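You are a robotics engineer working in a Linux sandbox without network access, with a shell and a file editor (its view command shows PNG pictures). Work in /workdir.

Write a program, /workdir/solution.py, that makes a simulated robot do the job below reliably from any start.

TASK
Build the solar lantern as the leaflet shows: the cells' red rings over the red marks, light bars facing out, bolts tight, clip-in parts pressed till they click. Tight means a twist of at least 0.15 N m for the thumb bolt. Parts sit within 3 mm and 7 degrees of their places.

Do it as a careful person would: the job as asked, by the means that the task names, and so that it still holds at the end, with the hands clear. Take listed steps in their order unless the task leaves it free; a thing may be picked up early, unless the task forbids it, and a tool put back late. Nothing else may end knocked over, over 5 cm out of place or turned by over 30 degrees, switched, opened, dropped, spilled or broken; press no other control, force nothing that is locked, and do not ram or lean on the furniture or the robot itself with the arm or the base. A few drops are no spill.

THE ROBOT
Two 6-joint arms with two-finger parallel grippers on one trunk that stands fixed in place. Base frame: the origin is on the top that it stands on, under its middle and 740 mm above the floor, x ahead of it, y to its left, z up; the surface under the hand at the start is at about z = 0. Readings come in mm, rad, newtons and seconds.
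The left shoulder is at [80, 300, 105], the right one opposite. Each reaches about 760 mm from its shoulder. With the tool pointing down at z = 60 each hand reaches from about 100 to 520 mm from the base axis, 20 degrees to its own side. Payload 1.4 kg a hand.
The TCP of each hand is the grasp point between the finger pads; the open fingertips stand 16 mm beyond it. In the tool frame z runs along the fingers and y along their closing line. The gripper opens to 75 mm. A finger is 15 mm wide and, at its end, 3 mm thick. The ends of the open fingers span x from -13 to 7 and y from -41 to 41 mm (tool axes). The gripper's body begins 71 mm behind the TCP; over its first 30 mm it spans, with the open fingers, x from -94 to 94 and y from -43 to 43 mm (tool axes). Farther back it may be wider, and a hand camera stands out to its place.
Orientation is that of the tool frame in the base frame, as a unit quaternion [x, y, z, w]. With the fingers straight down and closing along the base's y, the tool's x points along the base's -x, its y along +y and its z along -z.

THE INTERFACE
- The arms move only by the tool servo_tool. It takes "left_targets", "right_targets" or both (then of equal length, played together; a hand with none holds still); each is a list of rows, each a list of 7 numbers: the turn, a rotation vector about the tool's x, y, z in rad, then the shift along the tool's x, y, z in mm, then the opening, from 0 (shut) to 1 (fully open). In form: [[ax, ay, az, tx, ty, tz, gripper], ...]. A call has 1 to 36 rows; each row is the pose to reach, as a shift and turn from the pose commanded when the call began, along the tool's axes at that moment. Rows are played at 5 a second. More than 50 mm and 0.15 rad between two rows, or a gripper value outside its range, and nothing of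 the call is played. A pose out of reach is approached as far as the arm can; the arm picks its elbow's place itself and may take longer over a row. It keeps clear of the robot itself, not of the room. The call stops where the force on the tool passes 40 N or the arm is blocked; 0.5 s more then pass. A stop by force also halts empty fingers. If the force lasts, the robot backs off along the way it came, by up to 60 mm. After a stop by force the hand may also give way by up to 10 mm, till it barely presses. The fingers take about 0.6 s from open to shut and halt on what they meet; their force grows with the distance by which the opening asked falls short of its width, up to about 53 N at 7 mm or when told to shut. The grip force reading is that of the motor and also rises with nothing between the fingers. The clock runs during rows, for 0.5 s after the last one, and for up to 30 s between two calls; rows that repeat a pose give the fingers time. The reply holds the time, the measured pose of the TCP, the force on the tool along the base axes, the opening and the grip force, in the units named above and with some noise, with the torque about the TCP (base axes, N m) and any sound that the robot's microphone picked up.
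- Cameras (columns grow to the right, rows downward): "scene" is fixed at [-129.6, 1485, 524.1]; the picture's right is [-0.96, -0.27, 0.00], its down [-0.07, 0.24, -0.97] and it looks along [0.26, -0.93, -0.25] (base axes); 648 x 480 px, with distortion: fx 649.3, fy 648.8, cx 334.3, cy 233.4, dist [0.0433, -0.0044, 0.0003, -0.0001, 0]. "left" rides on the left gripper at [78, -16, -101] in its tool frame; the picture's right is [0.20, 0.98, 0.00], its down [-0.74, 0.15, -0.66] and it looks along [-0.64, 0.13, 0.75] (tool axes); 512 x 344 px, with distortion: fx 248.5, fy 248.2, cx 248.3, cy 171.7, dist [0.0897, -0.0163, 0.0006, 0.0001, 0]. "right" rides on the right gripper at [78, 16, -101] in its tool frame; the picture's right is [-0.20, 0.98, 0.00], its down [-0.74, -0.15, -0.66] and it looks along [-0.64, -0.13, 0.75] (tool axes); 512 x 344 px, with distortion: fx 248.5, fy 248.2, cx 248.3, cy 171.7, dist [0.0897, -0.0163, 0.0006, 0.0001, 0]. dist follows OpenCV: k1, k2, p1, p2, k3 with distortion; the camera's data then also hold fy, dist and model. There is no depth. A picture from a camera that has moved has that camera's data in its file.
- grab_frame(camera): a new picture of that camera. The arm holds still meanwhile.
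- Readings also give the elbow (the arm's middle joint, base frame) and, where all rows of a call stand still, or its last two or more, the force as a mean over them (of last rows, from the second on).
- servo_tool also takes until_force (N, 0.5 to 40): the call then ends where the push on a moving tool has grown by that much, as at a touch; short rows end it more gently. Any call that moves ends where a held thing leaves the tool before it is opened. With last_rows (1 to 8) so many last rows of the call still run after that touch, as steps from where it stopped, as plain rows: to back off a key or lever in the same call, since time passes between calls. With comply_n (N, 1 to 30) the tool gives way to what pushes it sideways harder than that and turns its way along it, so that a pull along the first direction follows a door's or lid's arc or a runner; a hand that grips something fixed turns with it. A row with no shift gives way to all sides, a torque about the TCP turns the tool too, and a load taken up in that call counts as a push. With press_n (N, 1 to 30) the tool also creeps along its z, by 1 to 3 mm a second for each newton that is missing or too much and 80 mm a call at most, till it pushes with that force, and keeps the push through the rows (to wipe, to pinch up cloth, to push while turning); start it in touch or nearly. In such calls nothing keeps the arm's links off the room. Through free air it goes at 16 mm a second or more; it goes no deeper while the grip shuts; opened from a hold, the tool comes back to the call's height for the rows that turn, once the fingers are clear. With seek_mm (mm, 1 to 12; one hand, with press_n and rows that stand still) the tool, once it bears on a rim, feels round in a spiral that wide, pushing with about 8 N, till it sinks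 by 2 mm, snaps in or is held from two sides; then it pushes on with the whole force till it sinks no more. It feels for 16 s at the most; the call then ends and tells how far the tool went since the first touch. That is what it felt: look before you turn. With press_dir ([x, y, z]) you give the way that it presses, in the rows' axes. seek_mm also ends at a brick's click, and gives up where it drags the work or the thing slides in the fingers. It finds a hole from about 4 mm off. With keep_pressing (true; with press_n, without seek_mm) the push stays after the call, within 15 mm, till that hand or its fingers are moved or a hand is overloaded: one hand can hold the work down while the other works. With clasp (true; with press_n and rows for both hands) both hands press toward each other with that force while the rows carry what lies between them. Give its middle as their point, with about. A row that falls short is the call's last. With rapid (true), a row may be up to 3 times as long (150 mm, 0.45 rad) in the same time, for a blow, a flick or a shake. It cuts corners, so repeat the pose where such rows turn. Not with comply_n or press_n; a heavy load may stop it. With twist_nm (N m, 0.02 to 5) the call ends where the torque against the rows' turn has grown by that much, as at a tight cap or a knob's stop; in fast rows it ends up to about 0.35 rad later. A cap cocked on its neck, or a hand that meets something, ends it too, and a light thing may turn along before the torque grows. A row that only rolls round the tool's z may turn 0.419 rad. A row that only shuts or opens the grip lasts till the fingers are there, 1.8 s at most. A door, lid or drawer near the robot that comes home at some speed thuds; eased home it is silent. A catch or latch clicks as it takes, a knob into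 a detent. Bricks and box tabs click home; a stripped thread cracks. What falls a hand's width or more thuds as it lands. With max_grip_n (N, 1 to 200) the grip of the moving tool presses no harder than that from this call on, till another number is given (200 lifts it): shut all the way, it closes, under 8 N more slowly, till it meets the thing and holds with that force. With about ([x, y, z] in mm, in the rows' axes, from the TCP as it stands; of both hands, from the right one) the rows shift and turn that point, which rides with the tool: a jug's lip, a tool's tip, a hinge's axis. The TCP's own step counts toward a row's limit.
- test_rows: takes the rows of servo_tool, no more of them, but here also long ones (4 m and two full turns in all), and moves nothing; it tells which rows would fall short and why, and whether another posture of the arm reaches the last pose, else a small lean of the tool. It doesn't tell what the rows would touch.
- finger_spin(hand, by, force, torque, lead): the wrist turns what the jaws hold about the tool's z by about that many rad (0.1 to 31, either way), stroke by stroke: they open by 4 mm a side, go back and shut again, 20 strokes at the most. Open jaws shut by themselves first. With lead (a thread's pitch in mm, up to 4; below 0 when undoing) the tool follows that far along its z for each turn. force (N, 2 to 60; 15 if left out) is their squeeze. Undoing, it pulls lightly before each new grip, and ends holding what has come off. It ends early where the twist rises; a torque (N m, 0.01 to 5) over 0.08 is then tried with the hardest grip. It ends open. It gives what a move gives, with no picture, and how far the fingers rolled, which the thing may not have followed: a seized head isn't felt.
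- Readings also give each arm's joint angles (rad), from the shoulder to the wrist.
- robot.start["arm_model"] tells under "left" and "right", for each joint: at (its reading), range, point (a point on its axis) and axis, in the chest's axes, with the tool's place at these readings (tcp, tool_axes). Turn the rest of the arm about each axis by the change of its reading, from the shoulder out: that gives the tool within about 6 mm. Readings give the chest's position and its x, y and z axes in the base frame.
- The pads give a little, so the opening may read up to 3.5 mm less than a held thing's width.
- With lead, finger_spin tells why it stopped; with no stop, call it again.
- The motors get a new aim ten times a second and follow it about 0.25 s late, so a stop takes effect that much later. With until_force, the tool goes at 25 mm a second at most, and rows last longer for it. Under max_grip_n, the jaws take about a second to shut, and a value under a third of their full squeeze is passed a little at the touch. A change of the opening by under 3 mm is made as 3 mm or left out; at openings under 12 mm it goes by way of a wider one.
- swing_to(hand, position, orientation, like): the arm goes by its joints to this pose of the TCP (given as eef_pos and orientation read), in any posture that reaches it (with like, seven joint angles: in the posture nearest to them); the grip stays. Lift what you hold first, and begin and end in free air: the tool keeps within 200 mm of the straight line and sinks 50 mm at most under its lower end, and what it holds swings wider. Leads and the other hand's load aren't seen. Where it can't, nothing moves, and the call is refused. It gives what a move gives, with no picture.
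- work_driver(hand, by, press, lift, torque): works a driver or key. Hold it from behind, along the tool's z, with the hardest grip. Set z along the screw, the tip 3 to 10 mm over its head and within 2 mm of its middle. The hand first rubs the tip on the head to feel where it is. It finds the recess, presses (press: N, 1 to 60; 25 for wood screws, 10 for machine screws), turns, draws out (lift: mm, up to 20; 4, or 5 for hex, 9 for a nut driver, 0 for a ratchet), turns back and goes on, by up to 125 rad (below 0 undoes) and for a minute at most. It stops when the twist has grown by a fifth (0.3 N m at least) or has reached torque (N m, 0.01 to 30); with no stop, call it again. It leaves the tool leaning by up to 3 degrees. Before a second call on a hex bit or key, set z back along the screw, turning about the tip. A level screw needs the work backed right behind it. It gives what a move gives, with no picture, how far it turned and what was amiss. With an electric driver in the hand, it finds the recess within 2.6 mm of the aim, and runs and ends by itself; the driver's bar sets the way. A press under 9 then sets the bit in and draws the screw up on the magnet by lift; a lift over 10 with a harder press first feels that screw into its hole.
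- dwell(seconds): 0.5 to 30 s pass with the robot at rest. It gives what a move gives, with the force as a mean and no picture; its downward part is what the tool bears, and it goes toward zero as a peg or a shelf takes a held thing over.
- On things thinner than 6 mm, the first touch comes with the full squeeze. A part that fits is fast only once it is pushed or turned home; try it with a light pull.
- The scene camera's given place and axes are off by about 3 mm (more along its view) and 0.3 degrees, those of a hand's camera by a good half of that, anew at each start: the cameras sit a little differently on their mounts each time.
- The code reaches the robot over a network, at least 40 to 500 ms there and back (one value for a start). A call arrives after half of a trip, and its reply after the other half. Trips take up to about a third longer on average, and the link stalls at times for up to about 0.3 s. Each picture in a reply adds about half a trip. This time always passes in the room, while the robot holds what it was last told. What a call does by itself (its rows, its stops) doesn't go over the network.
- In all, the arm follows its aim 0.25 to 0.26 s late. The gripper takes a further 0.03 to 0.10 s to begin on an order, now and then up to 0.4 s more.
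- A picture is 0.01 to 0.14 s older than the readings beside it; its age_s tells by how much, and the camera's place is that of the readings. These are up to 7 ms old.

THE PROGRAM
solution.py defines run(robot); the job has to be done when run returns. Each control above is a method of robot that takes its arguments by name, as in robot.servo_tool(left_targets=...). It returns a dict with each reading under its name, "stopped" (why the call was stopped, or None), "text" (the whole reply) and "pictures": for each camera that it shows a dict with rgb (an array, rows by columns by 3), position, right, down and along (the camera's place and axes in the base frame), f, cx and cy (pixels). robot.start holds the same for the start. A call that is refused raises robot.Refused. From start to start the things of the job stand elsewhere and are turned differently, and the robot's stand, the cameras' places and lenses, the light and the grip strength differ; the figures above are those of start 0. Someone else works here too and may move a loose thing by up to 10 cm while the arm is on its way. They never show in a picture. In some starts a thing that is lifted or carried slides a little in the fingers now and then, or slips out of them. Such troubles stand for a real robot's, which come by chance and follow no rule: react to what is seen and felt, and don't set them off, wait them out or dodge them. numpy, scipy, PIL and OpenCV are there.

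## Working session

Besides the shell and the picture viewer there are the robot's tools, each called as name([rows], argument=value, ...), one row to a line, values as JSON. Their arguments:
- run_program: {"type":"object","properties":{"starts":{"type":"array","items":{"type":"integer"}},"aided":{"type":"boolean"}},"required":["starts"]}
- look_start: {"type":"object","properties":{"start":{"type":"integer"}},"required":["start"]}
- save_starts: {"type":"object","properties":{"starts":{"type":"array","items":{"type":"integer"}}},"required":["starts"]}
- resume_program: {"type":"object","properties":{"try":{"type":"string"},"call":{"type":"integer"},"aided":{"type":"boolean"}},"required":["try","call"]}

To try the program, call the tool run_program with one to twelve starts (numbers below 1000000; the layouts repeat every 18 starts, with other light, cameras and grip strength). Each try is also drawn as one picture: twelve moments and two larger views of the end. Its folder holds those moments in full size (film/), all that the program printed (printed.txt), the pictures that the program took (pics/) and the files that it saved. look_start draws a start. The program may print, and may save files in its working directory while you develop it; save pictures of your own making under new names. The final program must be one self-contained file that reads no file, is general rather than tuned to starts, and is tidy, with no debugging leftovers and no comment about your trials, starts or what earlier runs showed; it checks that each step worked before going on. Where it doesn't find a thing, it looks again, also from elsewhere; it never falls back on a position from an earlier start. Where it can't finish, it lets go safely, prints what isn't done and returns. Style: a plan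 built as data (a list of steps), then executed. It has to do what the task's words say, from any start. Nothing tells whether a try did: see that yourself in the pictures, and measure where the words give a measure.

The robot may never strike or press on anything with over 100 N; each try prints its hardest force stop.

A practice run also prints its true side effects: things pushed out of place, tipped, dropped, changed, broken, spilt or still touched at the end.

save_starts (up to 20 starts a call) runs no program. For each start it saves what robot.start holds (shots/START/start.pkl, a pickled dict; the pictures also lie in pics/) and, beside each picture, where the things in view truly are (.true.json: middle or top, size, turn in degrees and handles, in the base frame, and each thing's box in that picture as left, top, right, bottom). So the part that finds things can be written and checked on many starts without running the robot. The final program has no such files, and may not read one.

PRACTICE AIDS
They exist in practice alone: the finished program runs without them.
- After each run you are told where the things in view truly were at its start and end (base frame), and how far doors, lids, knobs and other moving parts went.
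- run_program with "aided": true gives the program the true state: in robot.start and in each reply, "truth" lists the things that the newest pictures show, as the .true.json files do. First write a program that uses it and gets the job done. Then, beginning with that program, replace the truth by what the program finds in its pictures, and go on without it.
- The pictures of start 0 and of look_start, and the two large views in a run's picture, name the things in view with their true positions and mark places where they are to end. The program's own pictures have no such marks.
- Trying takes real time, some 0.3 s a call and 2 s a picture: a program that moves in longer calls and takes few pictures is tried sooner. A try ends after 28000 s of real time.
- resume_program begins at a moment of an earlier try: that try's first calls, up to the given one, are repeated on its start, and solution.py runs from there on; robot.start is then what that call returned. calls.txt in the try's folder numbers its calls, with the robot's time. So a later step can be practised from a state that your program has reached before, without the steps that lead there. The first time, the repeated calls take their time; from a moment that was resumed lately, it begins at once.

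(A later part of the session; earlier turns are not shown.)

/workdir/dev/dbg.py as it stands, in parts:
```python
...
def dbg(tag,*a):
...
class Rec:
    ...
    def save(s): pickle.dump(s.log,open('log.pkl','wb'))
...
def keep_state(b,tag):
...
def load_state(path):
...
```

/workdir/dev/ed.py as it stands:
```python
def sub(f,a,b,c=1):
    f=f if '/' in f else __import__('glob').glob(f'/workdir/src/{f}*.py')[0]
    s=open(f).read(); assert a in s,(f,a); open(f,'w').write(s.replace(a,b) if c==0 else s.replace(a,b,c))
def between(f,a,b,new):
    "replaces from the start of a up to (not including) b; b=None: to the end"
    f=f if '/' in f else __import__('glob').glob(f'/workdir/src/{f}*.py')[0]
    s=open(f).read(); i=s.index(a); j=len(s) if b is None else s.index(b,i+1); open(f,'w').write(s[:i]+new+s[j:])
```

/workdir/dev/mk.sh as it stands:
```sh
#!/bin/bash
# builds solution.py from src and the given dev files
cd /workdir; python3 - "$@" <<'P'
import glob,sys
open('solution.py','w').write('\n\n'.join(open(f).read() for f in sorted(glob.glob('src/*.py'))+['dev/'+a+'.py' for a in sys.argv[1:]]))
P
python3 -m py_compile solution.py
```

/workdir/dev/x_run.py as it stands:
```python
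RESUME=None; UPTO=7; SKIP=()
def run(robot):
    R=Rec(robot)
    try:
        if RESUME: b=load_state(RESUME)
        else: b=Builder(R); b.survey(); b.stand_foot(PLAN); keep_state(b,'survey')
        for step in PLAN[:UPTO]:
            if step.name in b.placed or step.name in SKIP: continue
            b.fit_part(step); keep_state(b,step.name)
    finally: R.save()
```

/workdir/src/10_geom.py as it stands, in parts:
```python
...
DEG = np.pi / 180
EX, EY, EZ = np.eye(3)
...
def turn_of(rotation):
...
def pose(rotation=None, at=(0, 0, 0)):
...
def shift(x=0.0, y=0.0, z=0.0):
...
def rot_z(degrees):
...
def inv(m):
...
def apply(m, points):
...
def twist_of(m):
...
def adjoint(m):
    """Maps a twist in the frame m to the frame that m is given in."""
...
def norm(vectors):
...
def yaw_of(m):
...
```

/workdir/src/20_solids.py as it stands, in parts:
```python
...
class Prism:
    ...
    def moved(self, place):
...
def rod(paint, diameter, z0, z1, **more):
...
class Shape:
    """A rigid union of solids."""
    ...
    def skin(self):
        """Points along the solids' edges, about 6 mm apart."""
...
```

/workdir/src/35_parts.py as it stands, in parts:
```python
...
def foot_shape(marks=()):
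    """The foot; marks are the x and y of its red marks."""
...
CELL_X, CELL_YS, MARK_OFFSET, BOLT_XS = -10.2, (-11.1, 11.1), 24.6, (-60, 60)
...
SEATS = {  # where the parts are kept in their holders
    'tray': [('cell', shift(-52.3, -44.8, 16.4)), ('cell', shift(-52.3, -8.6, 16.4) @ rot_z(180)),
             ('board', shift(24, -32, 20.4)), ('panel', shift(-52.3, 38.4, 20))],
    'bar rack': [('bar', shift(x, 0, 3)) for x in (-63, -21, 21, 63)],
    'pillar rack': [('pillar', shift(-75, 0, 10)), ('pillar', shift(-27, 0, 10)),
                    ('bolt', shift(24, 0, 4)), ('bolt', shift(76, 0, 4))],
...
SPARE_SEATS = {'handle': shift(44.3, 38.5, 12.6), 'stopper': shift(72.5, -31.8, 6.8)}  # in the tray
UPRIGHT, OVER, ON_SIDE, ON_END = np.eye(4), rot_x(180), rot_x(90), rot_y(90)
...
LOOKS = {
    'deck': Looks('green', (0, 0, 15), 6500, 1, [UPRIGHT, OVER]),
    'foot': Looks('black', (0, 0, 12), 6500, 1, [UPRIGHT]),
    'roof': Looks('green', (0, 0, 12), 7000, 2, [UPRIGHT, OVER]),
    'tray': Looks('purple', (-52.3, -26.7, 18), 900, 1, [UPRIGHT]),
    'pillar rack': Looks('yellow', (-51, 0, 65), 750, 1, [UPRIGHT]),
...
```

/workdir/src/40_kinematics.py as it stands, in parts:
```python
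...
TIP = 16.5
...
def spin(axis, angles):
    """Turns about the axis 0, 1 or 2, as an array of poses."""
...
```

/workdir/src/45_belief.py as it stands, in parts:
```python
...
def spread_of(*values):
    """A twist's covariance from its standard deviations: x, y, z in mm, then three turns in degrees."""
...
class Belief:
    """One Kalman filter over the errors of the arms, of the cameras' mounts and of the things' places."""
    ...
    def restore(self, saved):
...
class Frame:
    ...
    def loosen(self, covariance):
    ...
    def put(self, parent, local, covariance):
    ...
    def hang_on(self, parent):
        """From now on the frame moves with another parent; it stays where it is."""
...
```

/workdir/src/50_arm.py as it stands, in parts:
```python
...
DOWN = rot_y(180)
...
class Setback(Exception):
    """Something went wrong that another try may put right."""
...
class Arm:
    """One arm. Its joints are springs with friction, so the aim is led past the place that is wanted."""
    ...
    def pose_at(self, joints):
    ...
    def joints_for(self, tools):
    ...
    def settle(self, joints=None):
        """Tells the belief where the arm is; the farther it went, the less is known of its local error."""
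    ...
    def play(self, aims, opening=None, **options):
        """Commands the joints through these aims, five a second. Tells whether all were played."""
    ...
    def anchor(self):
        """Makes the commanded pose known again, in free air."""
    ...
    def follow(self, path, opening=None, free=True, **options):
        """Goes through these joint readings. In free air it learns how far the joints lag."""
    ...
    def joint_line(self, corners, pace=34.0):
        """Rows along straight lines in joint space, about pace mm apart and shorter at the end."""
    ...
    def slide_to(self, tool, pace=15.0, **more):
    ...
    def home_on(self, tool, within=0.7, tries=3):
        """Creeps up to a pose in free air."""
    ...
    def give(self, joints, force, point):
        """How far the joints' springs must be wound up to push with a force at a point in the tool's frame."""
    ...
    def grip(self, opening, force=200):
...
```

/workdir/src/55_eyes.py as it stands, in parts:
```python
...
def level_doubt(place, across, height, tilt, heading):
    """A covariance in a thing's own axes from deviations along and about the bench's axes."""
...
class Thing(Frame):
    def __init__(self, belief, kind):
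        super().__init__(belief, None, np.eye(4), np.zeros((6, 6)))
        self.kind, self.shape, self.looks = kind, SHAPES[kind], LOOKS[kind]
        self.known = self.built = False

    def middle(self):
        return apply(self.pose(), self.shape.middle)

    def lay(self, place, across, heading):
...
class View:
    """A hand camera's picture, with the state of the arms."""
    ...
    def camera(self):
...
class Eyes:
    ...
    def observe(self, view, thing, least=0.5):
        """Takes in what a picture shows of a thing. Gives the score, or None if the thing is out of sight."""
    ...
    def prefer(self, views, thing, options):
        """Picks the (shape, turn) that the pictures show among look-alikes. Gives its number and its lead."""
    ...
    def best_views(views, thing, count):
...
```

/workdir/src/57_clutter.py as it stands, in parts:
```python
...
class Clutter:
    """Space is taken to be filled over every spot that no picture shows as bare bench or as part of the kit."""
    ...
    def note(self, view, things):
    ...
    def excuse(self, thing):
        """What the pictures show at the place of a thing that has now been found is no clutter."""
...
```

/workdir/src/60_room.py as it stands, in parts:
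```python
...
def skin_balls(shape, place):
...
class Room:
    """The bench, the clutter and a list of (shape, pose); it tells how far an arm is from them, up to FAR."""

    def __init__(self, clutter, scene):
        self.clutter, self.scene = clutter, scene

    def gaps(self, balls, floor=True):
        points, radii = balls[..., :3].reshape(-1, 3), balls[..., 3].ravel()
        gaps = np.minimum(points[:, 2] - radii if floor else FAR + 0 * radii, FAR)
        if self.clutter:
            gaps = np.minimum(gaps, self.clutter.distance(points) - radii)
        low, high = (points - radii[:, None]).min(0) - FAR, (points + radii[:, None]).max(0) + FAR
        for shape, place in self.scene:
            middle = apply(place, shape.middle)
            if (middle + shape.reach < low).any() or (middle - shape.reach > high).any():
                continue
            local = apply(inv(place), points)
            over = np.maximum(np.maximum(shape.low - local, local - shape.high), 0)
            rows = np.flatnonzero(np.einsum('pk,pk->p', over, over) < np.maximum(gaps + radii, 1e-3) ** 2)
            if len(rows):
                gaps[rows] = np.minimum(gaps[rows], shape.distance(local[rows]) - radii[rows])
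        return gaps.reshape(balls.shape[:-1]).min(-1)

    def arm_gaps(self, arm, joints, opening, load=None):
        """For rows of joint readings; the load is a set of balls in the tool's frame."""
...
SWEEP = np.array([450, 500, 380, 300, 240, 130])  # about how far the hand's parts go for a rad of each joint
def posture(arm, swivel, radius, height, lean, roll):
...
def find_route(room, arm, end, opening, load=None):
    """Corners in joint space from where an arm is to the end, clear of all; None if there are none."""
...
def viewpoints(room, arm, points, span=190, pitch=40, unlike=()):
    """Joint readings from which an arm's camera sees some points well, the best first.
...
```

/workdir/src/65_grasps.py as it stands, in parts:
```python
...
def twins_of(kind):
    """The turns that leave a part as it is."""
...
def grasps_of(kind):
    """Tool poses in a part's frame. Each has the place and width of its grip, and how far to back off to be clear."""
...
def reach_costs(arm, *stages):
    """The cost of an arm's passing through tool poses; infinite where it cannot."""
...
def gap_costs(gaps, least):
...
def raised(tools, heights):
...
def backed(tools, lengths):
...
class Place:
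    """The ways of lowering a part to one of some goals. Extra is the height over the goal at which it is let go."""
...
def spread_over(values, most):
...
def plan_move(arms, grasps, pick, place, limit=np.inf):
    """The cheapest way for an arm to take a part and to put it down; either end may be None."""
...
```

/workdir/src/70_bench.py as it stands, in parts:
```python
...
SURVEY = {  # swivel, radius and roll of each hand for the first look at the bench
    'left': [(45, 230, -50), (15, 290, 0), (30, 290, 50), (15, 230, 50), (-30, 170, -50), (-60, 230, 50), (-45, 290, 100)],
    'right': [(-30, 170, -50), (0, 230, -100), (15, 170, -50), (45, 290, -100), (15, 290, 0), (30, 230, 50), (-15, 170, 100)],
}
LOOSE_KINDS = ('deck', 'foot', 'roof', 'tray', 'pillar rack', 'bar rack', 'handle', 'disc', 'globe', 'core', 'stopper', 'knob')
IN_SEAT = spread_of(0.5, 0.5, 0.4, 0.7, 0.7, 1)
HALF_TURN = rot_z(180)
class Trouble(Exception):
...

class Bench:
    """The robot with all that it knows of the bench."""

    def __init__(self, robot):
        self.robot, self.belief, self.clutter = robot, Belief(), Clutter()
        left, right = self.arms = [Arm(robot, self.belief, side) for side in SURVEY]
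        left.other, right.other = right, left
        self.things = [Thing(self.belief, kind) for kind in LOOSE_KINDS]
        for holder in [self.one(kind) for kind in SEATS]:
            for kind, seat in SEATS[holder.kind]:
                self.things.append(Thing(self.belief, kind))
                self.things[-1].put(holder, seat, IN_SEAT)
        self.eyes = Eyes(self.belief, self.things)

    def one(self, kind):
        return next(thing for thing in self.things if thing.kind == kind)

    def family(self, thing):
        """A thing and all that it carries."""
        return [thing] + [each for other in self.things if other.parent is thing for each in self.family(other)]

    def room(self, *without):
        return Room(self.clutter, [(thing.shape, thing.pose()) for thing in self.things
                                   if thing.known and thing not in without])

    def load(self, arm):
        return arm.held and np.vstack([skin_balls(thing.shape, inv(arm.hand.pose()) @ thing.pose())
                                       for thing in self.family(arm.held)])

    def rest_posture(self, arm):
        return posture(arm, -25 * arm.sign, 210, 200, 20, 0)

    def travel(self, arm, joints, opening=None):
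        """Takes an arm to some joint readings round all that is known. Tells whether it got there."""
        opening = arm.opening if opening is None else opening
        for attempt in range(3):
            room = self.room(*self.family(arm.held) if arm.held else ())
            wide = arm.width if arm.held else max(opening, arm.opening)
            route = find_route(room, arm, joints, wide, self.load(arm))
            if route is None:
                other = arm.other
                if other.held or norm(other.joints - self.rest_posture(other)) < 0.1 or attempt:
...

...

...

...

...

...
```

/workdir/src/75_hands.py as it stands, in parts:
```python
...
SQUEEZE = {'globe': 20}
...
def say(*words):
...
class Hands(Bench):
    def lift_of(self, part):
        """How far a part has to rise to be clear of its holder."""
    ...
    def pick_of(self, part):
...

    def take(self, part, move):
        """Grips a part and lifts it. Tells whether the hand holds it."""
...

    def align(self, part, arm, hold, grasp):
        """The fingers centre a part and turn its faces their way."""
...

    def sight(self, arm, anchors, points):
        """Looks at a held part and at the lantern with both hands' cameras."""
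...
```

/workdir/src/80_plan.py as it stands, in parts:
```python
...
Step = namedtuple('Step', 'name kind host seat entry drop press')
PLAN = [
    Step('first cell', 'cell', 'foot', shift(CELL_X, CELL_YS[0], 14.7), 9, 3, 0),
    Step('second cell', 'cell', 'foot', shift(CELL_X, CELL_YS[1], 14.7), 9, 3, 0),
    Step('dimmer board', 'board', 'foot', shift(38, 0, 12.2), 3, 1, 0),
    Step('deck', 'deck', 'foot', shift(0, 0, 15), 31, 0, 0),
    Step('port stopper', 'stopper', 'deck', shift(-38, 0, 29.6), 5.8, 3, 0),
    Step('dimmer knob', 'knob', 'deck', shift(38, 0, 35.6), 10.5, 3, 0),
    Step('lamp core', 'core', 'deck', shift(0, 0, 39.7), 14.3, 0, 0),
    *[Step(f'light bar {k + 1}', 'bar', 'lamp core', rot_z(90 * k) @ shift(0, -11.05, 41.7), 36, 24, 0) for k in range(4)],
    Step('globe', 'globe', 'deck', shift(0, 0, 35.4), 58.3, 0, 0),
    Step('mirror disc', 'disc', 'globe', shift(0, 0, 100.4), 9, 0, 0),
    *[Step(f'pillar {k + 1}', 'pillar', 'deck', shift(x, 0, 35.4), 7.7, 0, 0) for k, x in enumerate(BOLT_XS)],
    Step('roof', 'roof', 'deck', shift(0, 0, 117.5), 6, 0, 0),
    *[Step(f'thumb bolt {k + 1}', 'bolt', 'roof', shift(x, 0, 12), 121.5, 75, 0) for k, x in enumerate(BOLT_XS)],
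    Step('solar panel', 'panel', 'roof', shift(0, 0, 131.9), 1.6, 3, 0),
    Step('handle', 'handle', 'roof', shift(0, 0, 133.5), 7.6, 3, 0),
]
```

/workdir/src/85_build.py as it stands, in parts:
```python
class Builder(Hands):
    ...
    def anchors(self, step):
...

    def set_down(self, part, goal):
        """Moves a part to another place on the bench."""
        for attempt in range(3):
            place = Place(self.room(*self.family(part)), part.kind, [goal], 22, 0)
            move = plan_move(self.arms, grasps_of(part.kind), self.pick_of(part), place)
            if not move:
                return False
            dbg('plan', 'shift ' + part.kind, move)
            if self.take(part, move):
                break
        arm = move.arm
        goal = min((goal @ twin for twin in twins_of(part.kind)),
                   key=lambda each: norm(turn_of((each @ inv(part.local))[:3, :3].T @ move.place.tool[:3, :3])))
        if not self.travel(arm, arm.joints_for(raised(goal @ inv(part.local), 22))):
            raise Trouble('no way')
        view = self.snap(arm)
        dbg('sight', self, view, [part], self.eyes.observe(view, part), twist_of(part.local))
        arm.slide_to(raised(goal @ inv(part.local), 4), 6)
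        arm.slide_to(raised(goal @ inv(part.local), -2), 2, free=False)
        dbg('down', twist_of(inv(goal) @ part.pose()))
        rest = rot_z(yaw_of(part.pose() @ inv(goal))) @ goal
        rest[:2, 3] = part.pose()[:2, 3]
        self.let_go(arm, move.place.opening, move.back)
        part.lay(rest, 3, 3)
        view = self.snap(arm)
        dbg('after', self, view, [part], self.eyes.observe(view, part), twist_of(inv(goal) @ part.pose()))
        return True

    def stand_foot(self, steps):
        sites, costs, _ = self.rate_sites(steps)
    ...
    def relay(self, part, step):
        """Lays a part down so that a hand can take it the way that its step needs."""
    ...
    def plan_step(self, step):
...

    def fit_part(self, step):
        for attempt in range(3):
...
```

```bash
cd /workdir; python3 - <<'P'
import sys; sys.path.insert(0,'dev')
from ed import *
sub('55','''        self.known = self.built = False

    def middle''','''        self.known = self.built = False
        self.last_seen = None
        self.homes = []

    def middle''')
sub('55','''        self.known = self.built = False


def hand''','''        self.known = self.built = False
        self.last_seen = self.middle()


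def hand''')
sub('60','''    def __init__(self, clutter, scene):
        self.clutter, self.scene = clutter, scene
''','''    def __init__(self, clutter, scene):
        self.clutter, self.scene = clutter, scene
        self.hazards = []
''')
sub('60','''        for shape, place in self.scene:
            middle''','''        for shape, place in self.scene + self.hazards:
            middle''')
between('70','class Bench:',None,'''class Bench:
    """The robot with all that it knows of the bench."""

    def __init__(self, robot):
        self.robot, self.belief, self.clutter = robot, Belief(), Clutter()
        left, right = self.arms = [Arm(robot, self.belief, side) for side in SURVEY]
        left.other, right.other = right, left
        self.things = [Thing(self.belief, kind) for kind in LOOSE_KINDS]
        for holder in [self.one(kind) for kind in SEATS]:
            for kind, seat in SEATS[holder.kind]:
                self.things.append(Thing(self.belief, kind))
                self.things[-1].put(holder, seat, IN_SEAT)
                self.things[-1].homes = [(holder, seat)]
        for kind, seat in SPARE_SEATS.items():
            self.one(kind).homes = [(self.one('tray'), seat)]
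        self.eyes = Eyes(self.belief, self.things)
        self.hazards = []
        self.overviews = []

    def one(self, kind):
        return next(thing for thing in self.things if thing.kind == kind)

    def family(self, thing):
        """A thing and all that it carries."""
        return [thing] + [each for other in self.things if other.parent is thing for each in self.family(other)]

    def lose(self, thing):
        for each in self.family(thing):
            each.known = False
        built, thing.built = thing.built, False
        thing.lose()
        thing.built = built

    def room(self, *without):
        room = Room(self.clutter, [(thing.shape, thing.pose()) for thing in self.things
                                   if thing.known and thing not in without])
        room.hazards = self.hazards
        return room

    def load(self, arm):
        return arm.held and np.vstack([skin_balls(thing.shape, inv(arm.hand.pose()) @ thing.pose())
                                       for thing in self.family(arm.held)])

    def rest_posture(self, arm):
        return posture(arm, -25 * arm.sign, 210, 200, 20, 0)

    def go(self, arm, joints, opening):
        """Takes an arm to some joint readings round all that is known. None tells that there is no way."""
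        room = self.room(*self.family(arm.held) if arm.held else ())
        route = find_route(room, arm, joints, arm.width if arm.held else max(opening, arm.opening), self.load(arm))
        if route is None:
            return None
        if arm.adrift:
            arm.anchor()
        return arm.follow(arm.joint_line(route), opening) and norm((arm.joints - joints) * SWEEP) < 15

    def park(self, arm):
        rest = self.rest_posture(arm)
        return norm(arm.joints - rest) > 0.1 and self.go(arm, rest, arm.opening) is not None

    def travel(self, arm, joints, opening=None):
        """Like go, but a free hand that is in the way makes room. Tells whether the arm got there."""
        for _ in range(3):
            arrived = self.go(arm, joints, arm.opening if opening is None else opening)
            if arrived:
                return True
            if (arm.other.held or not self.park(arm.other)) and arrived is None:
                break
        return False

    def snap(self, arm):
        reply = self.robot.grab_frame(camera=arm.side)
        for each in self.arms:
            each.settle()
        return View(arm, reply['pictures'][arm.side])

    def view_of(self, arm, points, **wishes):
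        """Takes a free hand's camera to where it sees some points. Gives the picture, or None."""
        for joints in itertools.islice(viewpoints(self.room(), arm, points, **wishes), 4):
            if self.travel(arm, joints, 0):
                return self.snap(arm)
        return None

    def look_over(self):
        """Pictures of the whole bench, before anything is known of it."""
        views = []
        for arm in self.arms:
            arm.anchor()
            arm.follow(arm.joint_line([arm.joints, posture(arm, arm.sign * arm.joints[0] / DEG, 240, 200, 15, 0)]), 0)
        for arm in self.arms:
            for swivel, radius, roll in SURVEY[arm.side]:
                arm.follow(arm.joint_line([arm.joints, posture(arm, swivel, radius, 200, 15, roll)]))
                views.append(self.snap(arm))
            arm.follow(arm.joint_line([arm.joints, self.rest_posture(arm)]))
        return views

    def survey(self):
        views = self.look_over()
        for kind in LOOSE_KINDS:
            self.find(views, self.one(kind), LOOKS[kind].rests[:1])
        for view in views:
            self.clutter.note(view, self.things)
        for thing in self.things:
            if thing.known:
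                self.read_details(views, thing)
        return views

    def find(self, views, thing, rests):
        """Looks in some pictures for a thing, with all that it carries."""
        for holder, seat in thing.homes:
            if holder.known:
                before = self.belief.save()
                thing.put(holder, seat, IN_SEAT)
                thing.known = True
                scores = [self.eyes.observe(view, thing) or 0 for view in self.eyes.best_views(views, thing, 3)]
                if scores and np.mean(scores) > 0.5:
                    return True
                self.belief.restore(before)
        family, own = self.family(thing), thing.shape
        thing.shape = Shape(*[solid.moved(inv(thing.pose()) @ each.pose()) for each in family for solid in each.shape.solids])
        for each in family:
            each.known = False
        found = self.eyes.find(views, thing, rests)
        thing.shape = own
        for each in family:
            each.known = found
        return found

    def search_views(self, near):
        """Pictures of ever wider rings round a place, then of the whole bench, patch by patch."""
        patches = [(near, radius, span) for radius, span in ((60, 220), (110, 260), (130, 300))] if near is not None else []
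        patches += [((x, y), 110, 300) for y in (130, -100, 360, -330, 590) for x in (150, 400)]
        eyes = []
        for middle, radius, span in patches:
            points = np.array([(middle[0] + r * np.cos(a), middle[1] + r * np.sin(a), 12)
                               for r in (radius / 2, radius) for a in np.arange(8) * np.pi / 4])
            free = [arm for arm in self.arms if not arm.held]
            for arm in sorted(free, key=lambda arm: norm(arm.base[:2, 3] - middle[:2])):
                view = self.view_of(arm, points, span=span, pitch=58, unlike=eyes[-2:])
                if view:
                    eyes.append(view.camera()[:3, 3])
                    yield view
                    break

    def locate(self, thing):
        """Looks for a thing from one place after another, and keeps off the places where it may stand."""
        if thing.last_seen is not None:
            height = max((each.pose()[2, 3] - thing.pose()[2, 3] + each.shape.high[2]) for each in self.family(thing))
            self.hazards = [(Shape(rod('dark', 200 + 2 * thing.shape.reach, 0, height)), shift(*thing.last_seen[:2]))]
        views = []
        for view in self.search_views(thing.last_seen):
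            views.append(view)
            found = self.find(views[-3:], thing, thing.looks.rests)
            dbg('search', self, view, [thing], found, thing.middle())
            if found:
                self.read_details(views, thing)
                for each in self.family(thing):
                    self.clutter.excuse(each)
                break
        self.hazards = []
        return thing.known

    def read_details(self, views, thing):
        """Settles which way round a thing lies, and where the foot has its red marks."""
        if thing.kind in ('deck', 'cell', 'bar'):
            turned, lead = self.eyes.prefer(views, thing, [(thing.shape, UPRIGHT), (thing.shape, HALF_TURN)])
            if turned and lead > 0.04:
                thing.put(thing.parent, thing.local @ HALF_TURN, self.belief.covariance[thing.slots, thing.slots].copy())
            return lead
        if thing.kind == 'foot' and len(self.family(thing)) == 1:
            self.marks = []
            for y in CELL_YS:
                places = [(CELL_X + way * MARK_OFFSET, y) for way in (1, -1)]
                self.marks.append(places[self.eyes.prefer(views, thing, [(foot_shape([xy]), UPRIGHT) for xy in places])[0]])
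            thing.shape = foot_shape(self.marks)
''')
sub('70','''        built, thing.built = thing.built, False
        thing.lose()
        thing.built = built
''','''        thing.lose()
''')
P
```

```text
(no output)
```

```bash
cd /workdir; python3 - <<'P'
import sys; sys.path.insert(0,'dev')
from ed import *
between('75','    def take(self','    def align(','''    def check_on(self, view, part):
        """Makes sure by a picture that a loose part is where it was."""
        root = part.parent or part
        root.loosen(level_doubt(root.pose(), 1, 0.1, 0.1, 1))
        planned = part.pose()
        scores = [self.eyes.observe(view, thing) for thing in dict.fromkeys([root, part])]
        dbg('pre', self, view, [root, part], scores, twist_of(inv(planned) @ part.pose()))
        if (scores[-1] or 0) < 0.45:
            self.lose(root if (scores[0] or 1) < 0.35 else part)
            raise Setback(f'the {part.kind} is not where it was')
        planned = part.pose()
        if part.kind != 'foot':
            dbg('lead', self.read_details([view], part))
        if norm(twist_of(inv(planned) @ part.pose())[3:]) > 1:
            raise Setback(f'the {part.kind} lies the other way round')

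    def take(self, part, move):
        """Grips a part and lifts it."""
        arm, pick = move.arm, move.pick
        grasp = inv(part.pose()) @ pick.tool
        if not self.travel(arm, arm.joints_for(backed(pick.tool, move.back)), pick.opening):
            raise Setback(f'no way to the {part.kind}')
        self.check_on(self.snap(arm), part)
        tool = part.pose() @ grasp
        arm.slide_to(backed(tool, move.back - 6))
        arm.slide_to(backed(tool, 5), 10)
        arm.home_on(backed(tool, 5), 1.0, 2)
        arm.slide_to(tool, 3, free=False)
        dbg('at', twist_of(inv(tool) @ arm.hand.pose()))
        lift = self.lift_of(part)
        arm.settle()
        arm.grip(0, SQUEEZE.get(part.kind, 200))
        dbg('width', arm.width, move.width)
        if not -min(4.5, 0.7 * move.width) < arm.width - move.width < 2:
            arm.grip(pick.opening)
            arm.slide_to(backed(tool, move.back), 10)
            self.lose(part)
            raise Setback(f'the fingers missed the {part.kind}')
        part.hang_on(arm.hand)
        arm.held, arm.held_width = part, arm.width
        self.align(part, arm, move.hold, grasp)
        arm.slide_to(raised(arm.hand.pose(), lift), 10)

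''')
between('75','    def sight(self',None,'''    def sight(self, arm, anchors, points=None):
        """Looks at a held part and at the lantern with both hands' cameras; the free hand first goes to see the points."""
        part = arm.held
        to_part = adjoint(inv(part.local))
        part.loosen(to_part @ spread_of(1, 0.2, 1, 0.4, 2, 0.4) @ to_part.T)
        if points is None:
            helper = self.snap(arm.other)
        else:
            helper = self.view_of(arm.other, points, pitch=30, unlike=[arm.camera.pose()[:3, 3]])
        scores = []
        for view in [self.snap(arm)] + [helper] * bool(helper):
            scores.append([self.eyes.observe(view, thing, 0.35) for thing in [*anchors, part]])
            dbg('sight', self, view, [*anchors, part], scores[-1], twist_of(part.local))
        return scores

    def push(self, arm, force, point, rows=6):
        """Winds the arm up to press down with a force at a point in the tool's frame, then lets off."""
        start, place = arm.aim, arm.joints
        wound = arm.give(place, -force * EZ, point)
        heard = len(arm.sounds)
        arm.play([start + wound * share for share in (*np.linspace(0, 1, rows + 1)[1:], 1, 1)])
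        dbg('pushed', apply(arm.hand.pose(), point) - apply(arm.pose_at(place), point), arm.force)
        arm.play([arm.aim + (arm.joints - arm.aim) * share for share in (0.4, 0.7, 0.85)])
        dbg('let off', apply(arm.hand.pose(), point) - apply(arm.pose_at(place), point), arm.force)
        return arm.sounds[heard:]

    def seek(self, arm, force, width):
        """Lets the wrist feel for the hole under a held part."""
        down = (-EZ @ arm.hand.pose()[:3, :3]).tolist()
        arm.play([arm.aim] * 5, press_n=force, seek_mm=width, press_dir=down)
        arm.aim, arm.adrift = arm.joints, True

    def let_go(self, arm, opening, back):
        arm.play([arm.aim + (arm.joints - arm.aim) * 0.7])
        arm.held = None
        arm.grip(opening)
        arm.slide_to(backed(arm.hand.pose(), back), 10)

    def poke(self, point, force):
        """Presses down on a point with the shut fingers' ends. Gives what was heard."""
        cost, arm, tool, tip = min((plan_poke(self.room(), arm, point) for arm in self.arms), key=lambda plan: plan[0])
        dbg('poke', arm.side, cost, np.arccos(-tool[2, 2]) / DEG)
        if cost == np.inf or not self.travel(arm, arm.joints_for(raised(tool, 14)), 0):
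            raise Setback('no way to press')
        arm.slide_to(raised(tool, 4), 4)
        arm.home_on(raised(tool, 4), 0.7)
        arm.slide_to(raised(tool, -3), 2, free=False)
        dbg('touch', apply(arm.hand.pose(), tip) - point)
        heard = self.push(arm, force, tip)
        arm.slide_to(raised(arm.hand.pose(), 16), 8)
        return heard
''')
open('src/65_grasps.py','a').write('''

def plan_poke(room, arm, point):
    """The best tool pose for pressing down on a point with the shut fingers: cost, arm, pose and the touching spot."""
    heading, lean, side = np.meshgrid(np.arange(0, 360, 15), np.arange(-60, 61, 10), (0, 12, -12, 24, -24))
    tools = (spin(2, heading * DEG) @ spin(1, lean * DEG) @ spin(0, side * DEG) @ DOWN).reshape(-1, 4, 4)
    tips = np.c_[0.5 - 5.5 * np.tanh(12 * tools[:, 2, 0]), -2.6 * np.tanh(12 * tools[:, 2, 1]), np.full(len(tools), TIP)]
    tools[:, :3, 3] = point - np.einsum('nij,nj->ni', tools[:, :3, :3], tips)
    costs = reach_costs(arm, tools, raised(tools, 14)) + 8 * (1 + tools[:, 2, 2]) + np.abs(side.ravel()) / 12
    rows = np.argsort(costs)[:min(150, np.isfinite(costs).sum())]
    if not len(rows):
        return np.inf, arm, DOWN, None
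    costs = costs[rows] + gap_costs(room.arm_gaps(arm, arm.joints_for(raised(tools[rows], 6)), 0.0), 3)
    best = rows[np.argmin(costs)]
    return costs.min(), arm, tools[best], tips[best]
''')
between('85','    def set_down(self','    def stand_foot','''    def set_down(self, part, goal):
        """Moves a part to another place on the bench."""
        place = Place(self.room(*self.family(part)), part.kind, [goal], 22, 0)
        move = plan_move(self.arms, grasps_of(part.kind), self.pick_of(part), place)
        if not move:
            return False
        dbg('plan', 'shift ' + part.kind, move)
        self.take(part, move)
        self.lay_down(move, goal)
        return True

    def lay_down(self, move, goal):
        arm, part = move.arm, move.arm.held
        goal = min((goal @ twin for twin in twins_of(part.kind)),
                   key=lambda each: norm(turn_of((each @ inv(part.local))[:3, :3].T @ move.place.tool[:3, :3])))
        if not self.travel(arm, arm.joints_for(raised(goal @ inv(part.local), 22))):
            raise Setback(f'no way to lay the {part.kind} down')
        view = self.snap(arm)
        dbg('sight', self, view, [part], self.eyes.observe(view, part, 0.35), twist_of(part.local))
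        arm.slide_to(raised(goal @ inv(part.local), 4), 6)
        arm.slide_to(raised(goal @ inv(part.local), -2), 2, free=False)
        dbg('down', twist_of(inv(goal) @ part.pose()))
        rest = rot_z(yaw_of(part.pose() @ inv(goal))) @ goal
        rest[:2, 3] = part.pose()[:2, 3]
        part.lay(rest, 3, 3)
        self.let_go(arm, move.place.opening, move.back)
        self.check_on(self.snap(arm), part)

''')
between('85','    def fit_part(self',None,'''    def recover(self):
        for thing in self.things:
            if not thing.known and thing.parent is None and not self.locate(thing):
                raise Trouble(f'the {thing.kind} is not to be found')

    def attempt(self, name, action, *arguments):
        for _ in range(6):
            try:
                self.recover()
                return action(*arguments)
            except Setback as setback:
                say(f'{name}: {setback}')
                dbg('SETBACK', setback)
        raise Trouble(f'{name} failed')

    def fit_part(self, step):
        part, move = self.plan_step(step)
        if not move:
            self.relay(next(thing for thing in self.things if thing.kind == step.kind and not thing.built), step)
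            part, move = self.plan_step(step)
        if not move:
            raise Trouble('no plan')
        dbg('plan', step.name, move)
        twin = inv(self.goal(step)) @ raised(move.place.tool, -move.place.extra) @ inv(move.hold)
        self.take(part, move)
        arm = move.arm
        twin = min((twin @ each for each in twins_of(part.kind)),
                   key=lambda t: norm(turn_of((self.goal(step) @ t @ inv(part.local))[:3, :3].T @ move.place.tool[:3, :3])))

        def tool(height):
            return raised(self.goal(step) @ twin @ inv(part.local), height)

        def offset():
            goal = self.goal(step) @ twin
            return np.r_[part.pose()[:3, 3] - goal[:3, 3], turn_of(part.pose()[:3, :3] @ goal[:3, :3].T) / DEG]

        if not self.travel(arm, arm.joints_for(tool(step.entry + 12))):
            raise Trouble('no way to the lantern')
        self.foot.loosen(level_doubt(self.foot.pose(), 1.5, 0.1, 0.1, 1))
        lowest = part.shape.skin[part.shape.skin[:, 2] < part.shape.low[2] + 25]
        points = np.vstack([apply(part.pose(), spread_over(lowest, 20)), apply(raised(self.goal(step), step.entry), spread_over(lowest, 20))])
        scores = self.sight(arm, self.anchors(step), points)
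        if max(score or 0 for row in scores for score in row[:-1]) < 0.35:
            raise Trouble('lantern lost')
        dbg('offset', offset())
        arm.slide_to(tool(step.entry + 3), 4)
        arm.home_on(tool(step.entry + 3), 0.5)
        dbg('over', offset())
        self.sight(arm, self.anchors(step))
        dbg('over', offset())
        arm.home_on(tool(step.entry + 3), 0.5)
        depth = max(move.place.extra, step.entry - 5)
        arm.slide_to(tool(depth - 2), 2, free=False)
        dbg('down', offset())
        tip = apply(part.local, (0, 0, part.shape.low[2]))
        if offset()[2] > max(depth + 0.8, step.entry - 2):
            self.seek(arm, 6, 4)
            dbg('seek', offset())
        elif move.place.extra < step.entry - 5:
            arm.slide_to(tool(move.place.extra - 1.5), 4, free=False)
            dbg('home', offset())
            if offset()[2] > move.place.extra + 2:
                self.seek(arm, 6, 4)
                dbg('seek', offset())
        if move.place.extra == 0 and step.press:
            self.push(arm, step.press, tip)
            dbg('pressed', offset())
        host, seat = self.placed[step.host]
        part.put(host, inv(seat) @ step.seat @ twin, spread_of(1, 1, 2, 2, 2, 2))
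        self.let_go(arm, move.place.opening, move.back)
        part.built = True
        self.placed[step.name] = part, step.seat @ twin
        for again in range(1 + bool(move.place.extra > 0 and step.press)):
            if again:
                self.poke(apply(part.pose(), (0, 0, part.shape.high[2])), step.press)
                part.loosen(spread_of(0.3, 0.3, 3, 1, 1, 1))
            self.foot.loosen(level_doubt(self.foot.pose(), 1.5, 0.1, 0.1, 1))
            for view in (self.snap(arm), self.snap(arm.other)):
                scores = [self.eyes.observe(view, thing, 0.35) for thing in [*self.anchors(step), part]]
                dbg('after', self, view, [*self.anchors(step), part], scores, twist_of(inv(step.seat @ twin) @ inv(self.foot.pose()) @ part.pose()))
''')
between('80','PLAN = [',None,'''PLAN = [
    Step('first cell', 'cell', 'foot', shift(CELL_X, CELL_YS[0], 14.7), 9, 3, 22),
    Step('second cell', 'cell', 'foot', shift(CELL_X, CELL_YS[1], 14.7), 9, 3, 22),
    Step('dimmer board', 'board', 'foot', shift(38, 0, 12.2), 3, 1, 25),
    Step('deck', 'deck', 'foot', shift(0, 0, 15), 31, 0, 25),
    Step('port stopper', 'stopper', 'deck', shift(-38, 0, 29.6), 5.8, 3, 25),
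    Step('dimmer knob', 'knob', 'deck', shift(38, 0, 35.6), 10.5, 3, 25),
    Step('lamp core', 'core', 'deck', shift(0, 0, 39.7), 14.3, 0, 25),
    *[Step(f'light bar {k + 1}', 'bar', 'lamp core', rot_z(90 * k) @ shift(0, -11.05, 41.7), 36, 24, 25) for k in range(4)],
    Step('globe', 'globe', 'deck', shift(0, 0, 35.4), 58.3, 0, 12),
    Step('mirror disc', 'disc', 'globe', shift(0, 0, 100.4), 9, 0, 15),
    *[Step(f'pillar {k + 1}', 'pillar', 'deck', shift(x, 0, 35.4), 7.7, 0, 25) for k, x in enumerate(BOLT_XS)],
    Step('roof', 'roof', 'deck', shift(0, 0, 117.5), 6, 0, 25),
    *[Step(f'thumb bolt {k + 1}', 'bolt', 'roof', shift(x, 0, 12), 121.5, 75, 0) for k, x in enumerate(BOLT_XS)],
    Step('solar panel', 'panel', 'roof', shift(0, 0, 131.9), 1.6, 3, 25),
    Step('handle', 'handle', 'roof', shift(0, 0, 133.5), 7.6, 3, 25),
]
''')
open('dev/x_run.py','w').write('''RESUME=None; UPTO=7; SKIP=()
def run(robot):
    R=Rec(robot)
    try:
        if RESUME: b=load_state(RESUME)
        else: b=Builder(R); b.survey(); b.attempt('foot',b.stand_foot,PLAN); keep_state(b,'survey')
        for step in PLAN[:UPTO]:
            if step.name in b.placed or step.name in SKIP: continue
            b.attempt(step.name,b.fit_part,step); keep_state(b,step.name)
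    except Trouble as e: say('TROUBLE',e); dbg('TROUBLE',e)
    finally: R.save()
''')
P
dev/mk.sh dbg x_run
```

```text
(no output)
```

run_program(starts=[0], aided=true)

```text
start 0: the program ran to its end; ended at 555 s after 297 calls; force stops 0; side effects: none; picture: runs/014_start0/film.png
truly, at the start (base frame, mm): lantern foot middle [282.0, 14.0, 10.0], turned 174.0 degrees; dimmer board middle [207.0, 176.0, 37.0], turned -122.0 degrees; lantern deck middle [415.0, 238.0, 20.0], turned -84.0 degrees; lamp core middle [410.0, 117.0, 19.0], turned -119.0 degrees; light bar middle [373.0, -101.0, 29.0], turned -95.0 degrees; light bar middle [369.0, -143.0, 29.0], turned -95.0 degrees; light bar middle [365.0, -185.0, 29.0], turned -95.0 degrees; light bar middle [361.0, -227.0, 29.0], turned -95.0 degrees; mirror disc middle [206.0, -87.0, 9.0], turned -91.0 degrees; lantern pillar middle [452.0, -160.0, 54.0], turned -83.0 degrees; lantern pillar middle [459.0, -208.0, 54.0], turned -83.0 degrees; lantern roof middle [501.0, 213.0, 8.0], turned -92.0 degrees; lantern cell middle [235.0, 248.0, 16.0], turned -122.0 degrees; lantern cell middle [265.0, 229.0, 16.0], turned 58.0 degrees; port stopper middle [264.0, -134.0, 6.0], turned 24.0 degrees; thumb bolt middle [466.0, -258.0, 74.0], turned -82.0 degrees
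truly, at the end (base frame, mm): lantern foot middle [338.0, 29.0, 10.0], turned -59.0 degrees; lantern deck middle [338.0, 29.0, 35.0], turned -59.0 degrees; lamp core middle [337.0, 29.0, 59.0], turned -148.0 degrees; light bar middle [369.0, -143.0, 29.0], turned -95.0 degrees; light bar middle [365.0, -185.0, 29.0], turned -95.0 degrees; light bar middle [361.0, -227.0, 29.0], turned -95.0 degrees; lantern globe middle [196.0, -213.0, 37.0], turned -172.0 degrees; mirror disc middle [206.0, -87.0, 9.0], turned -91.0 degrees; lantern pillar middle [452.0, -160.0, 54.0], turned -83.0 degrees; lantern pillar middle [459.0, -208.0, 54.0], turned -83.0 degrees; lantern roof middle [501.0, 213.0, 8.0], turned -92.0 degrees; dimmer knob middle [359.0, -9.0, 48.0], turned -99.0 degrees; port stopper middle [313.0, 40.0, 44.0], turned 163.0 degrees; wide solar panel middle [305.0, 203.0, 22.0], turned -121.0 degrees; lantern handle middle [446.0, -59.0, 7.0], turned -97.0 degrees; light bar holder middle [367.0, -164.0, 9.0], turned -95.0 degrees
```

```bash
cd /workdir; cut -c1-260 runs/014_start0/dbg.txt; python3 dev/ov.py 014 0 999 6 280 only=after
```

```text
34 plan shift foot right c3.9 w56 | lean 0 x0 o74 c1.0 | lean 0 x0 o68 c0.9
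36 pre r [0.76] [-0.1 -0.9  0.   0.1 -0.1 -0.2]
41 at [-1.2 -1.5  2.3  0.4 -0.   0.2]
42 width 55.80 56
45 sight r 0.66 [-0.7  0.5 18.2  3.1 -0.   0. ]
47 down [-1.3 -3.7  0.9 -0.   0.   0. ]
51 pre r [0.68] [-0.1  0.2  0.  -0.1 -0.   0.1]
51 STATE survey t=81
51 plan first cell left c5.6 w65 | lean 0 x0 o75 c0.9 | lean 0 x0 o75 c1.6
53 pre l [0.74 0.61] [ 0.4  0.8  0.3 -0.1 -0.4  0.8]
53 lead 0.49
56 at [ 0.3  0.2 -0.7  0.1  0.1  0.2]
57 width 63.80 65.00
63 sight l [0.72 0.79] [-0.   0.2 17.8  2.2 -2.2 -0. ]
63 sight r [0.75 0.61] [-0.1  0.2 18.   2.2 -2.2 -0. ]
63 offset [-1.3  0.5 22.9 -0.6  0.7 -1.2]
67 over [-0.1  2.2 10.5  0.3  0.2 -0.2]
69 sight l [0.72 0.76] [ 0.3  0.2 17.   2.2 -2.2 -0. ]
69 sight r [0.75 0.60] [ 0.4  0.2 16.7  2.2 -2.2 -0. ]
69 over [-1.3  1.8 10.9  0.2  0.5 -0.6]
73 down [ 0.6  0.3  5.7 -0.3 -0.3 -0.2]
74 home [-0.6 -0.7  4.6 -0.3 -0.3 -0.1]
75 # the left tool went since the first touch: [-0.1, 0.0, -4.9] | heard: snap | stopped in row 5 (left hand): it sank and bears again, or is held from two sides; the commanded pose is now the measured one
75 seek [-0.8 -0.6  0.1 -0.5 -0.4 -0. ]
76 pushed [ 1.1  2.2 -2.1] [ 2.  -1.6 21.4]
77 let off [ 1.2  1.1 -0.9] [-3.1  1.9  2.4]
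77 pressed [ 0.3  0.4 -0.8 -0.2 -0.5  0.1]
82 after l [0.74 0.84] [-0.1  0.5 -0.7 -0.  -0.3  0.7]
82 after r [0.74 0.57] [-0.1  0.4 -0.5  0.  -0.3  0.7]
82 STATE first cell t=107
82 plan second cell left c5.6 w65 | lean 0 x0 o75 c0.9 | lean 0 x0 o75 c1.6
85 pre l [0.84 0.71] [0.4 0.2 0.  0.  0.9 1.3]
85 lead 0.48
88 at [ 0.5  0.5  0.4 -0.   0.1  0. ]
89 width 64.00 65.00
94 sight l [0.67 0.67] [ 0.2  0.1 17.8 -2.2 -2.2  0. ]
94 sight r [0.67 0.55] [ 0.7  0.2 17.4 -2.2 -2.2  0. ]
94 offset [-1.7  3.1 22.7  0.7 -1.7 -1.5]
98 over [-1.2  0.3 10.9  0.2  0.2 -0.1]
100 sight l [0.67 0.65] [-0.1  0.2 18.1 -2.2 -2.2  0. ]
100 sight r [0.70 0.55] [ 0.1  0.2 17.8 -2.2 -2.2  0. ]
100 over [-2.4  0.5 11.   0.1  0.2 -0.3]
104 down [ 0.6 -1.3  5.3 -0.1 -0.5 -0.3]
105 home [ 1.7 -0.3  5.  -0.1 -0.6  0.1]
106 # the left tool went since the first touch: [0.1, 0.2, -5.1] | heard: snap | stopped in row 5 (left hand): it sank and bears again, or is held from two sides; the commanded pose is now the measured one
106 seek [ 1.7 -0.1  0.2 -0.3 -0.9  0.3]
107 pushed [-2.2  1.8 -2.3] [ 1.2 -1.7 20.6]
108 let off [-0.4  0.7 -0.5] [-0.9  1.4  2.6]
108 pressed [ 1.4  0.6 -0.3 -0.2 -0.6  0.3]
113 after l [0.70 0.77] [-0.2 -0.1  0.3  0.   0.9 -0.3]
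113 after r [0.71 0.53] [-0.  -0.   0.1  0.  -0.2  0.5]
113 STATE second cell t=129
113 plan dimmer board left c6.5 w13 | lean 0 x0 o31 c0.8 | lean 1 x0 o19 c2.3
116 pre l [0.91 0.70] [ 0.1  0.2 -0.1  0.2 -0.1  1.3]
116 lead None
121 at [ 0.2 -1.   0.   0.2 -0.2  0.1]
122 width 12.00 13
127 sight l [0.56 0.45] [-1.3  0.1 20.2  2.2 -2.2 -0. ]
127 sight r [0.56 0.22] [-1.2  0.1 20.1  2.2 -2.2 -0. ]
127 offset [-0.5  0.2 16.8  0.8 -1.1  0.8]
131 over [ 1.   0.1  4.9 -0.1  0.1  0.2]
133 sight l [0.53 0.44] [-1.   0.2 20.   2.2 -2.2  0. ]
133 sight r [0.59 0.31] [-1.   0.2 20.   2.2 -2.2  0. ]
133 over [-0.9  0.3  6.4 -1.3  1.1  0.3]
137 down [ 0.5 -1.5  0.4 -0.3 -0.2 -0.2]
138 pushed [-3.6  2.6 -4.5] [ 0.5 -0.3 25.6]
139 let off [-0.8  0.4 -0.7] [ 0.1 -1.8  6.9]
139 pressed [-0.3 -1.1 -0.4 -0.3 -0.  -0.3]
144 after l [0.58 0.54] [0.1 0.1 0.8 0.9 0.6 0.6]
144 after r [0.57 0.41] [ 0.2  0.5 -0.1  0.3  0.4  0.3]
144 STATE dimmer board t=148
144 plan deck left c3.0 w56 | lean 6 x0 o74 c0.8 | lean 5 x0 o68 c0.6
146 pre l [0.76] [-1.6  1.8 -0.  -0.2 -0.1  0.4]
146 lead 0.21
149 at [ 0.2 -0.4  1.1  0.1  0.   0. ]
150 width 55.80 56
155 sight l [None 0.63] [-1.2  0.  20.7  0.  -3.  -0. ]
155 sight r [0.72 0.56] [-1.1  0.1 20.7  0.  -3.   0. ]
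155 offset [ 0.  -2.3 43.3  0.1  0.5 -1.2]
157 over [-0.3  0.1 33.8  0.1 -0.1  0.2]
159 sight l [None 0.64] [-1.2  0.1 20.8  0.  -3.  -0. ]
159 sight r [0.72 0.57] [-1.2  0.1 20.8  0.  -3.   0. ]
159 over [-1.1 -0.1 33.6  0.2 -0.1  0.3]
163 down [ 0.3 -0.5 25.3 -0.   0.1 -0.2]
164 home [-0.7 -1.2  4.5 -0.1 -0.   0.1]
165 # the left tool went since the first touch: [1.5, 1.3, -4.7] | stopped in row 5 (left hand): it sank and bears again, or is held from two sides; the commanded pose is now the measured one
165 seek [ 2.1 -0.3  0.3 -2.6 -1.8 -0.1]
166 pushed [-1.8  1.6 -2.2] [ 0.2 -0.9 23.6]
167 let off [-0.4 -0.2 -0.4] [-2.2  2.   3.5]
167 pressed [ 1.7 -0.5 -0.1 -2.4 -1.9 -0.3]
172 after l [None 0.76 0.75] [-0.   0.3  0.5 -0.5 -0.7  0.1]
172 after r [0.78 0.71 0.71] [ 0.2 -0.  -0.2 -0.6 -0.6  0.2]
172 STATE deck t=183
172 plan shift stopper left c6.9 w20 | lean 6 x0 o38 c2.1 | lean 6 x0 o32 c1.2
176 pre l [0.82] [ 0.   0.2 -0.4 -0.   0.1 -0. ]
176 lead None
181 at [ 1.2  0.5 -0.6 -0.1  0.   0.1]
182 width 19.00 20
185 sight l 0.44 [-12.9   0.   14.5  -2.3  -0.   -2.2]
187 down [ 1.   0.  -0.2 -0.  -0.  -0. ]
191 pre l [0.75] [ 0.  -0.1  1.2 -0.2  0.1 -0. ]
191 lead None
191 plan port stopper left c10.6 w20 | lean 36 x0 o38 c2.0 | lean 54 x3 o32 c4.8
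193 pre l [0.81] [-0.   0.1  1.   0.5  0.   0. ]
193 lead None
198 at [-0.4  2.1 -8.5 -0.4 -0.9  0.5]
199 width 18.80 20
204 sight l [0.76 0.49 0.17] [ 6.1  0.  23.1 -0.  -2.2 -0. ]
204 sight r [None 0.70 0.57] [10.8  0.5 22.2 -0.  -2.2  0. ]
204 offset [-3.1  7.9  9.7  3.5  1.5  1. ]
208 over [ 0.5  0.7  8.6  0.1  0.  -0. ]
210 sight l [0.59 0.47 0.20] [10.4  0.6 22.6 -0.  -2.2  0. ]
210 sight r [None 0.69 0.56] [13.   1.1 22.8 -0.  -2.2  0. ]
210 over [-1.   1.1  6.9 -0.7 -0.5  0.8]
214 down [ 2.3 -1.8  4.2 -0.4 -0.9  0.2]
215 # the left tool went since the first touch: [-9.6, 0.8, 4.7]
215 seek [-1.  -2.4  8.7 -4.4 -8.1  0.5]
219 after l [0.67 0.44 None] [-0.3 -0.2 -0.7 -0.1 -0.5  0.3]
219 after r [None 0.65 0.21] [-0.3 -0.2 -0.7 -0.1 -0.5  0.3]
219 poke left 0.76 0.00
227 touch [ 0.3  0.2 -2.7]
228 pushed [-2.9  5.7 -8.1] [-0.8  0.3 22.8]
229 let off [-1.9  3.6 -5.2] [ 1.  -0.2  4.8]
232 after l [0.83 0.71 0.01] [-0.3 -0.3 -0.6 -0.1 -0.5  0.1]
232 after r [None None None] [-0.3 -0.3 -0.6 -0.1 -0.5  0.1]
232 STATE port stopper t=245
232 plan dimmer knob right c4.8 w15 | lean 6 x0 o33 c1.0 | lean 6 x0 o27 c1.1
234 pre r [0.86] [ 0.4  1.3  0.  -0.   0.   0.7]
234 lead None
239 at [ 1.  -0.6  0.8  0.6 -0.   0.1]
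240 width 14.80 15.40
246 sight r [0.29 0.44 0.70] [-0.6 -0.1 20.5  2.1 -2.1 -0.2]
246 sight l [0.76 0.62 0.69] [ 0.5  0.1 18.4  2.2 -2.2 -0.1]
246 offset [ 0.2  5.1 30.   1.4  0.5  0.6]
250 over [-1.6 -0.6 13.2 -0.   0.3 -0.2]
252 sight r [0.26 0.43 0.62] [-0.5  0.2 19.5  2.2 -2.2 -0. ]
252 sight l [0.50 0.64 0.71] [ 0.   0.4 18.7  2.2 -2.2 -0. ]
252 over [-1.   0.  12.3  2.8  2.2 -0.1]
256 down [ 0.8  0.3 10.4  0.1 -0.6 -0.1]
257 # the right tool went since the first touch: [0.4, -0.3, 0.0]
257 seek [ 2.3 -0.9  9.9  1.2 -1.8 -0.2]
258 pushed [-4.3 -0.4 -9.8] [-1.7 -1.8 27.3]
259 let off [-1.3  1.3 -1.5] [-0.8  0.2 14. ]
259 pressed [ 1.   0.4  8.5  1.  -1.7  0.5]
264 after r [0.29 0.43 0.52] [0.3 1.2 3.8 1.2 4.3 0.1]
264 after l [0.67 0.54 0.33] [0.2 1.  3.7 1.3 4.3 0. ]
264 STATE dimmer knob t=288
264 plan lamp core left c2.4 w29 | lean 12 x0 o47 c0.6 | lean 12 x0 o41 c0.6
268 pre l [0.85] [-0.6 -1.6  0.   0.  -0.  -0.1]
268 lead None
273 at [0.1 0.7 0.3 0.1 0.  0. ]
274 width 28.70 29.40
279 sight l [None 0.71 0.63] [ 3.   0.1 26.6 -0.  -2.9 -0. ]
279 sight r [0.74 0.61 0.75] [ 3.4  0.  26.2 -0.  -2.9 -0. ]
279 offset [-0.4  0.7 24.8 -0.1  0.6  0.1]
283 over [ 0.4 -1.  17.9 -0.  -0.3  0.2]
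285 sight l [None 0.72 0.61] [ 2.9  0.1 26.6 -0.  -2.9 -0. ]
285 sight r [0.74 0.56 0.61] [ 3.2 -0.1 26.5 -0.  -2.9 -0. ]
285 over [-0.5 -1.2 17.1  0.1  0.2 -0.1]
289 down [ 0.3 -0.6  6.   0.1 -0.2  0.1]
290 home [ 1.2 -0.   0.6 -0.  -0.1  0.2]
291 pushed [-2.4  2.4 -3.7] [ 0.7 -1.2 26.6]
292 let off [-0.1  0.2 -0.4] [-2.1  2.9  4.3]
292 pressed [ 1.1  0.2  0.2 -0.5  0.3  0.1]
297 after l [None 0.67 0.69] [ 0.4 -0.3 -0.1 -0.1 -0.7  0.2]
297 after r [0.73 0.57 0.72] [ 0.  -0.3  0.  -0.4 -0.8  0.2]
297 STATE lamp core t=324
```

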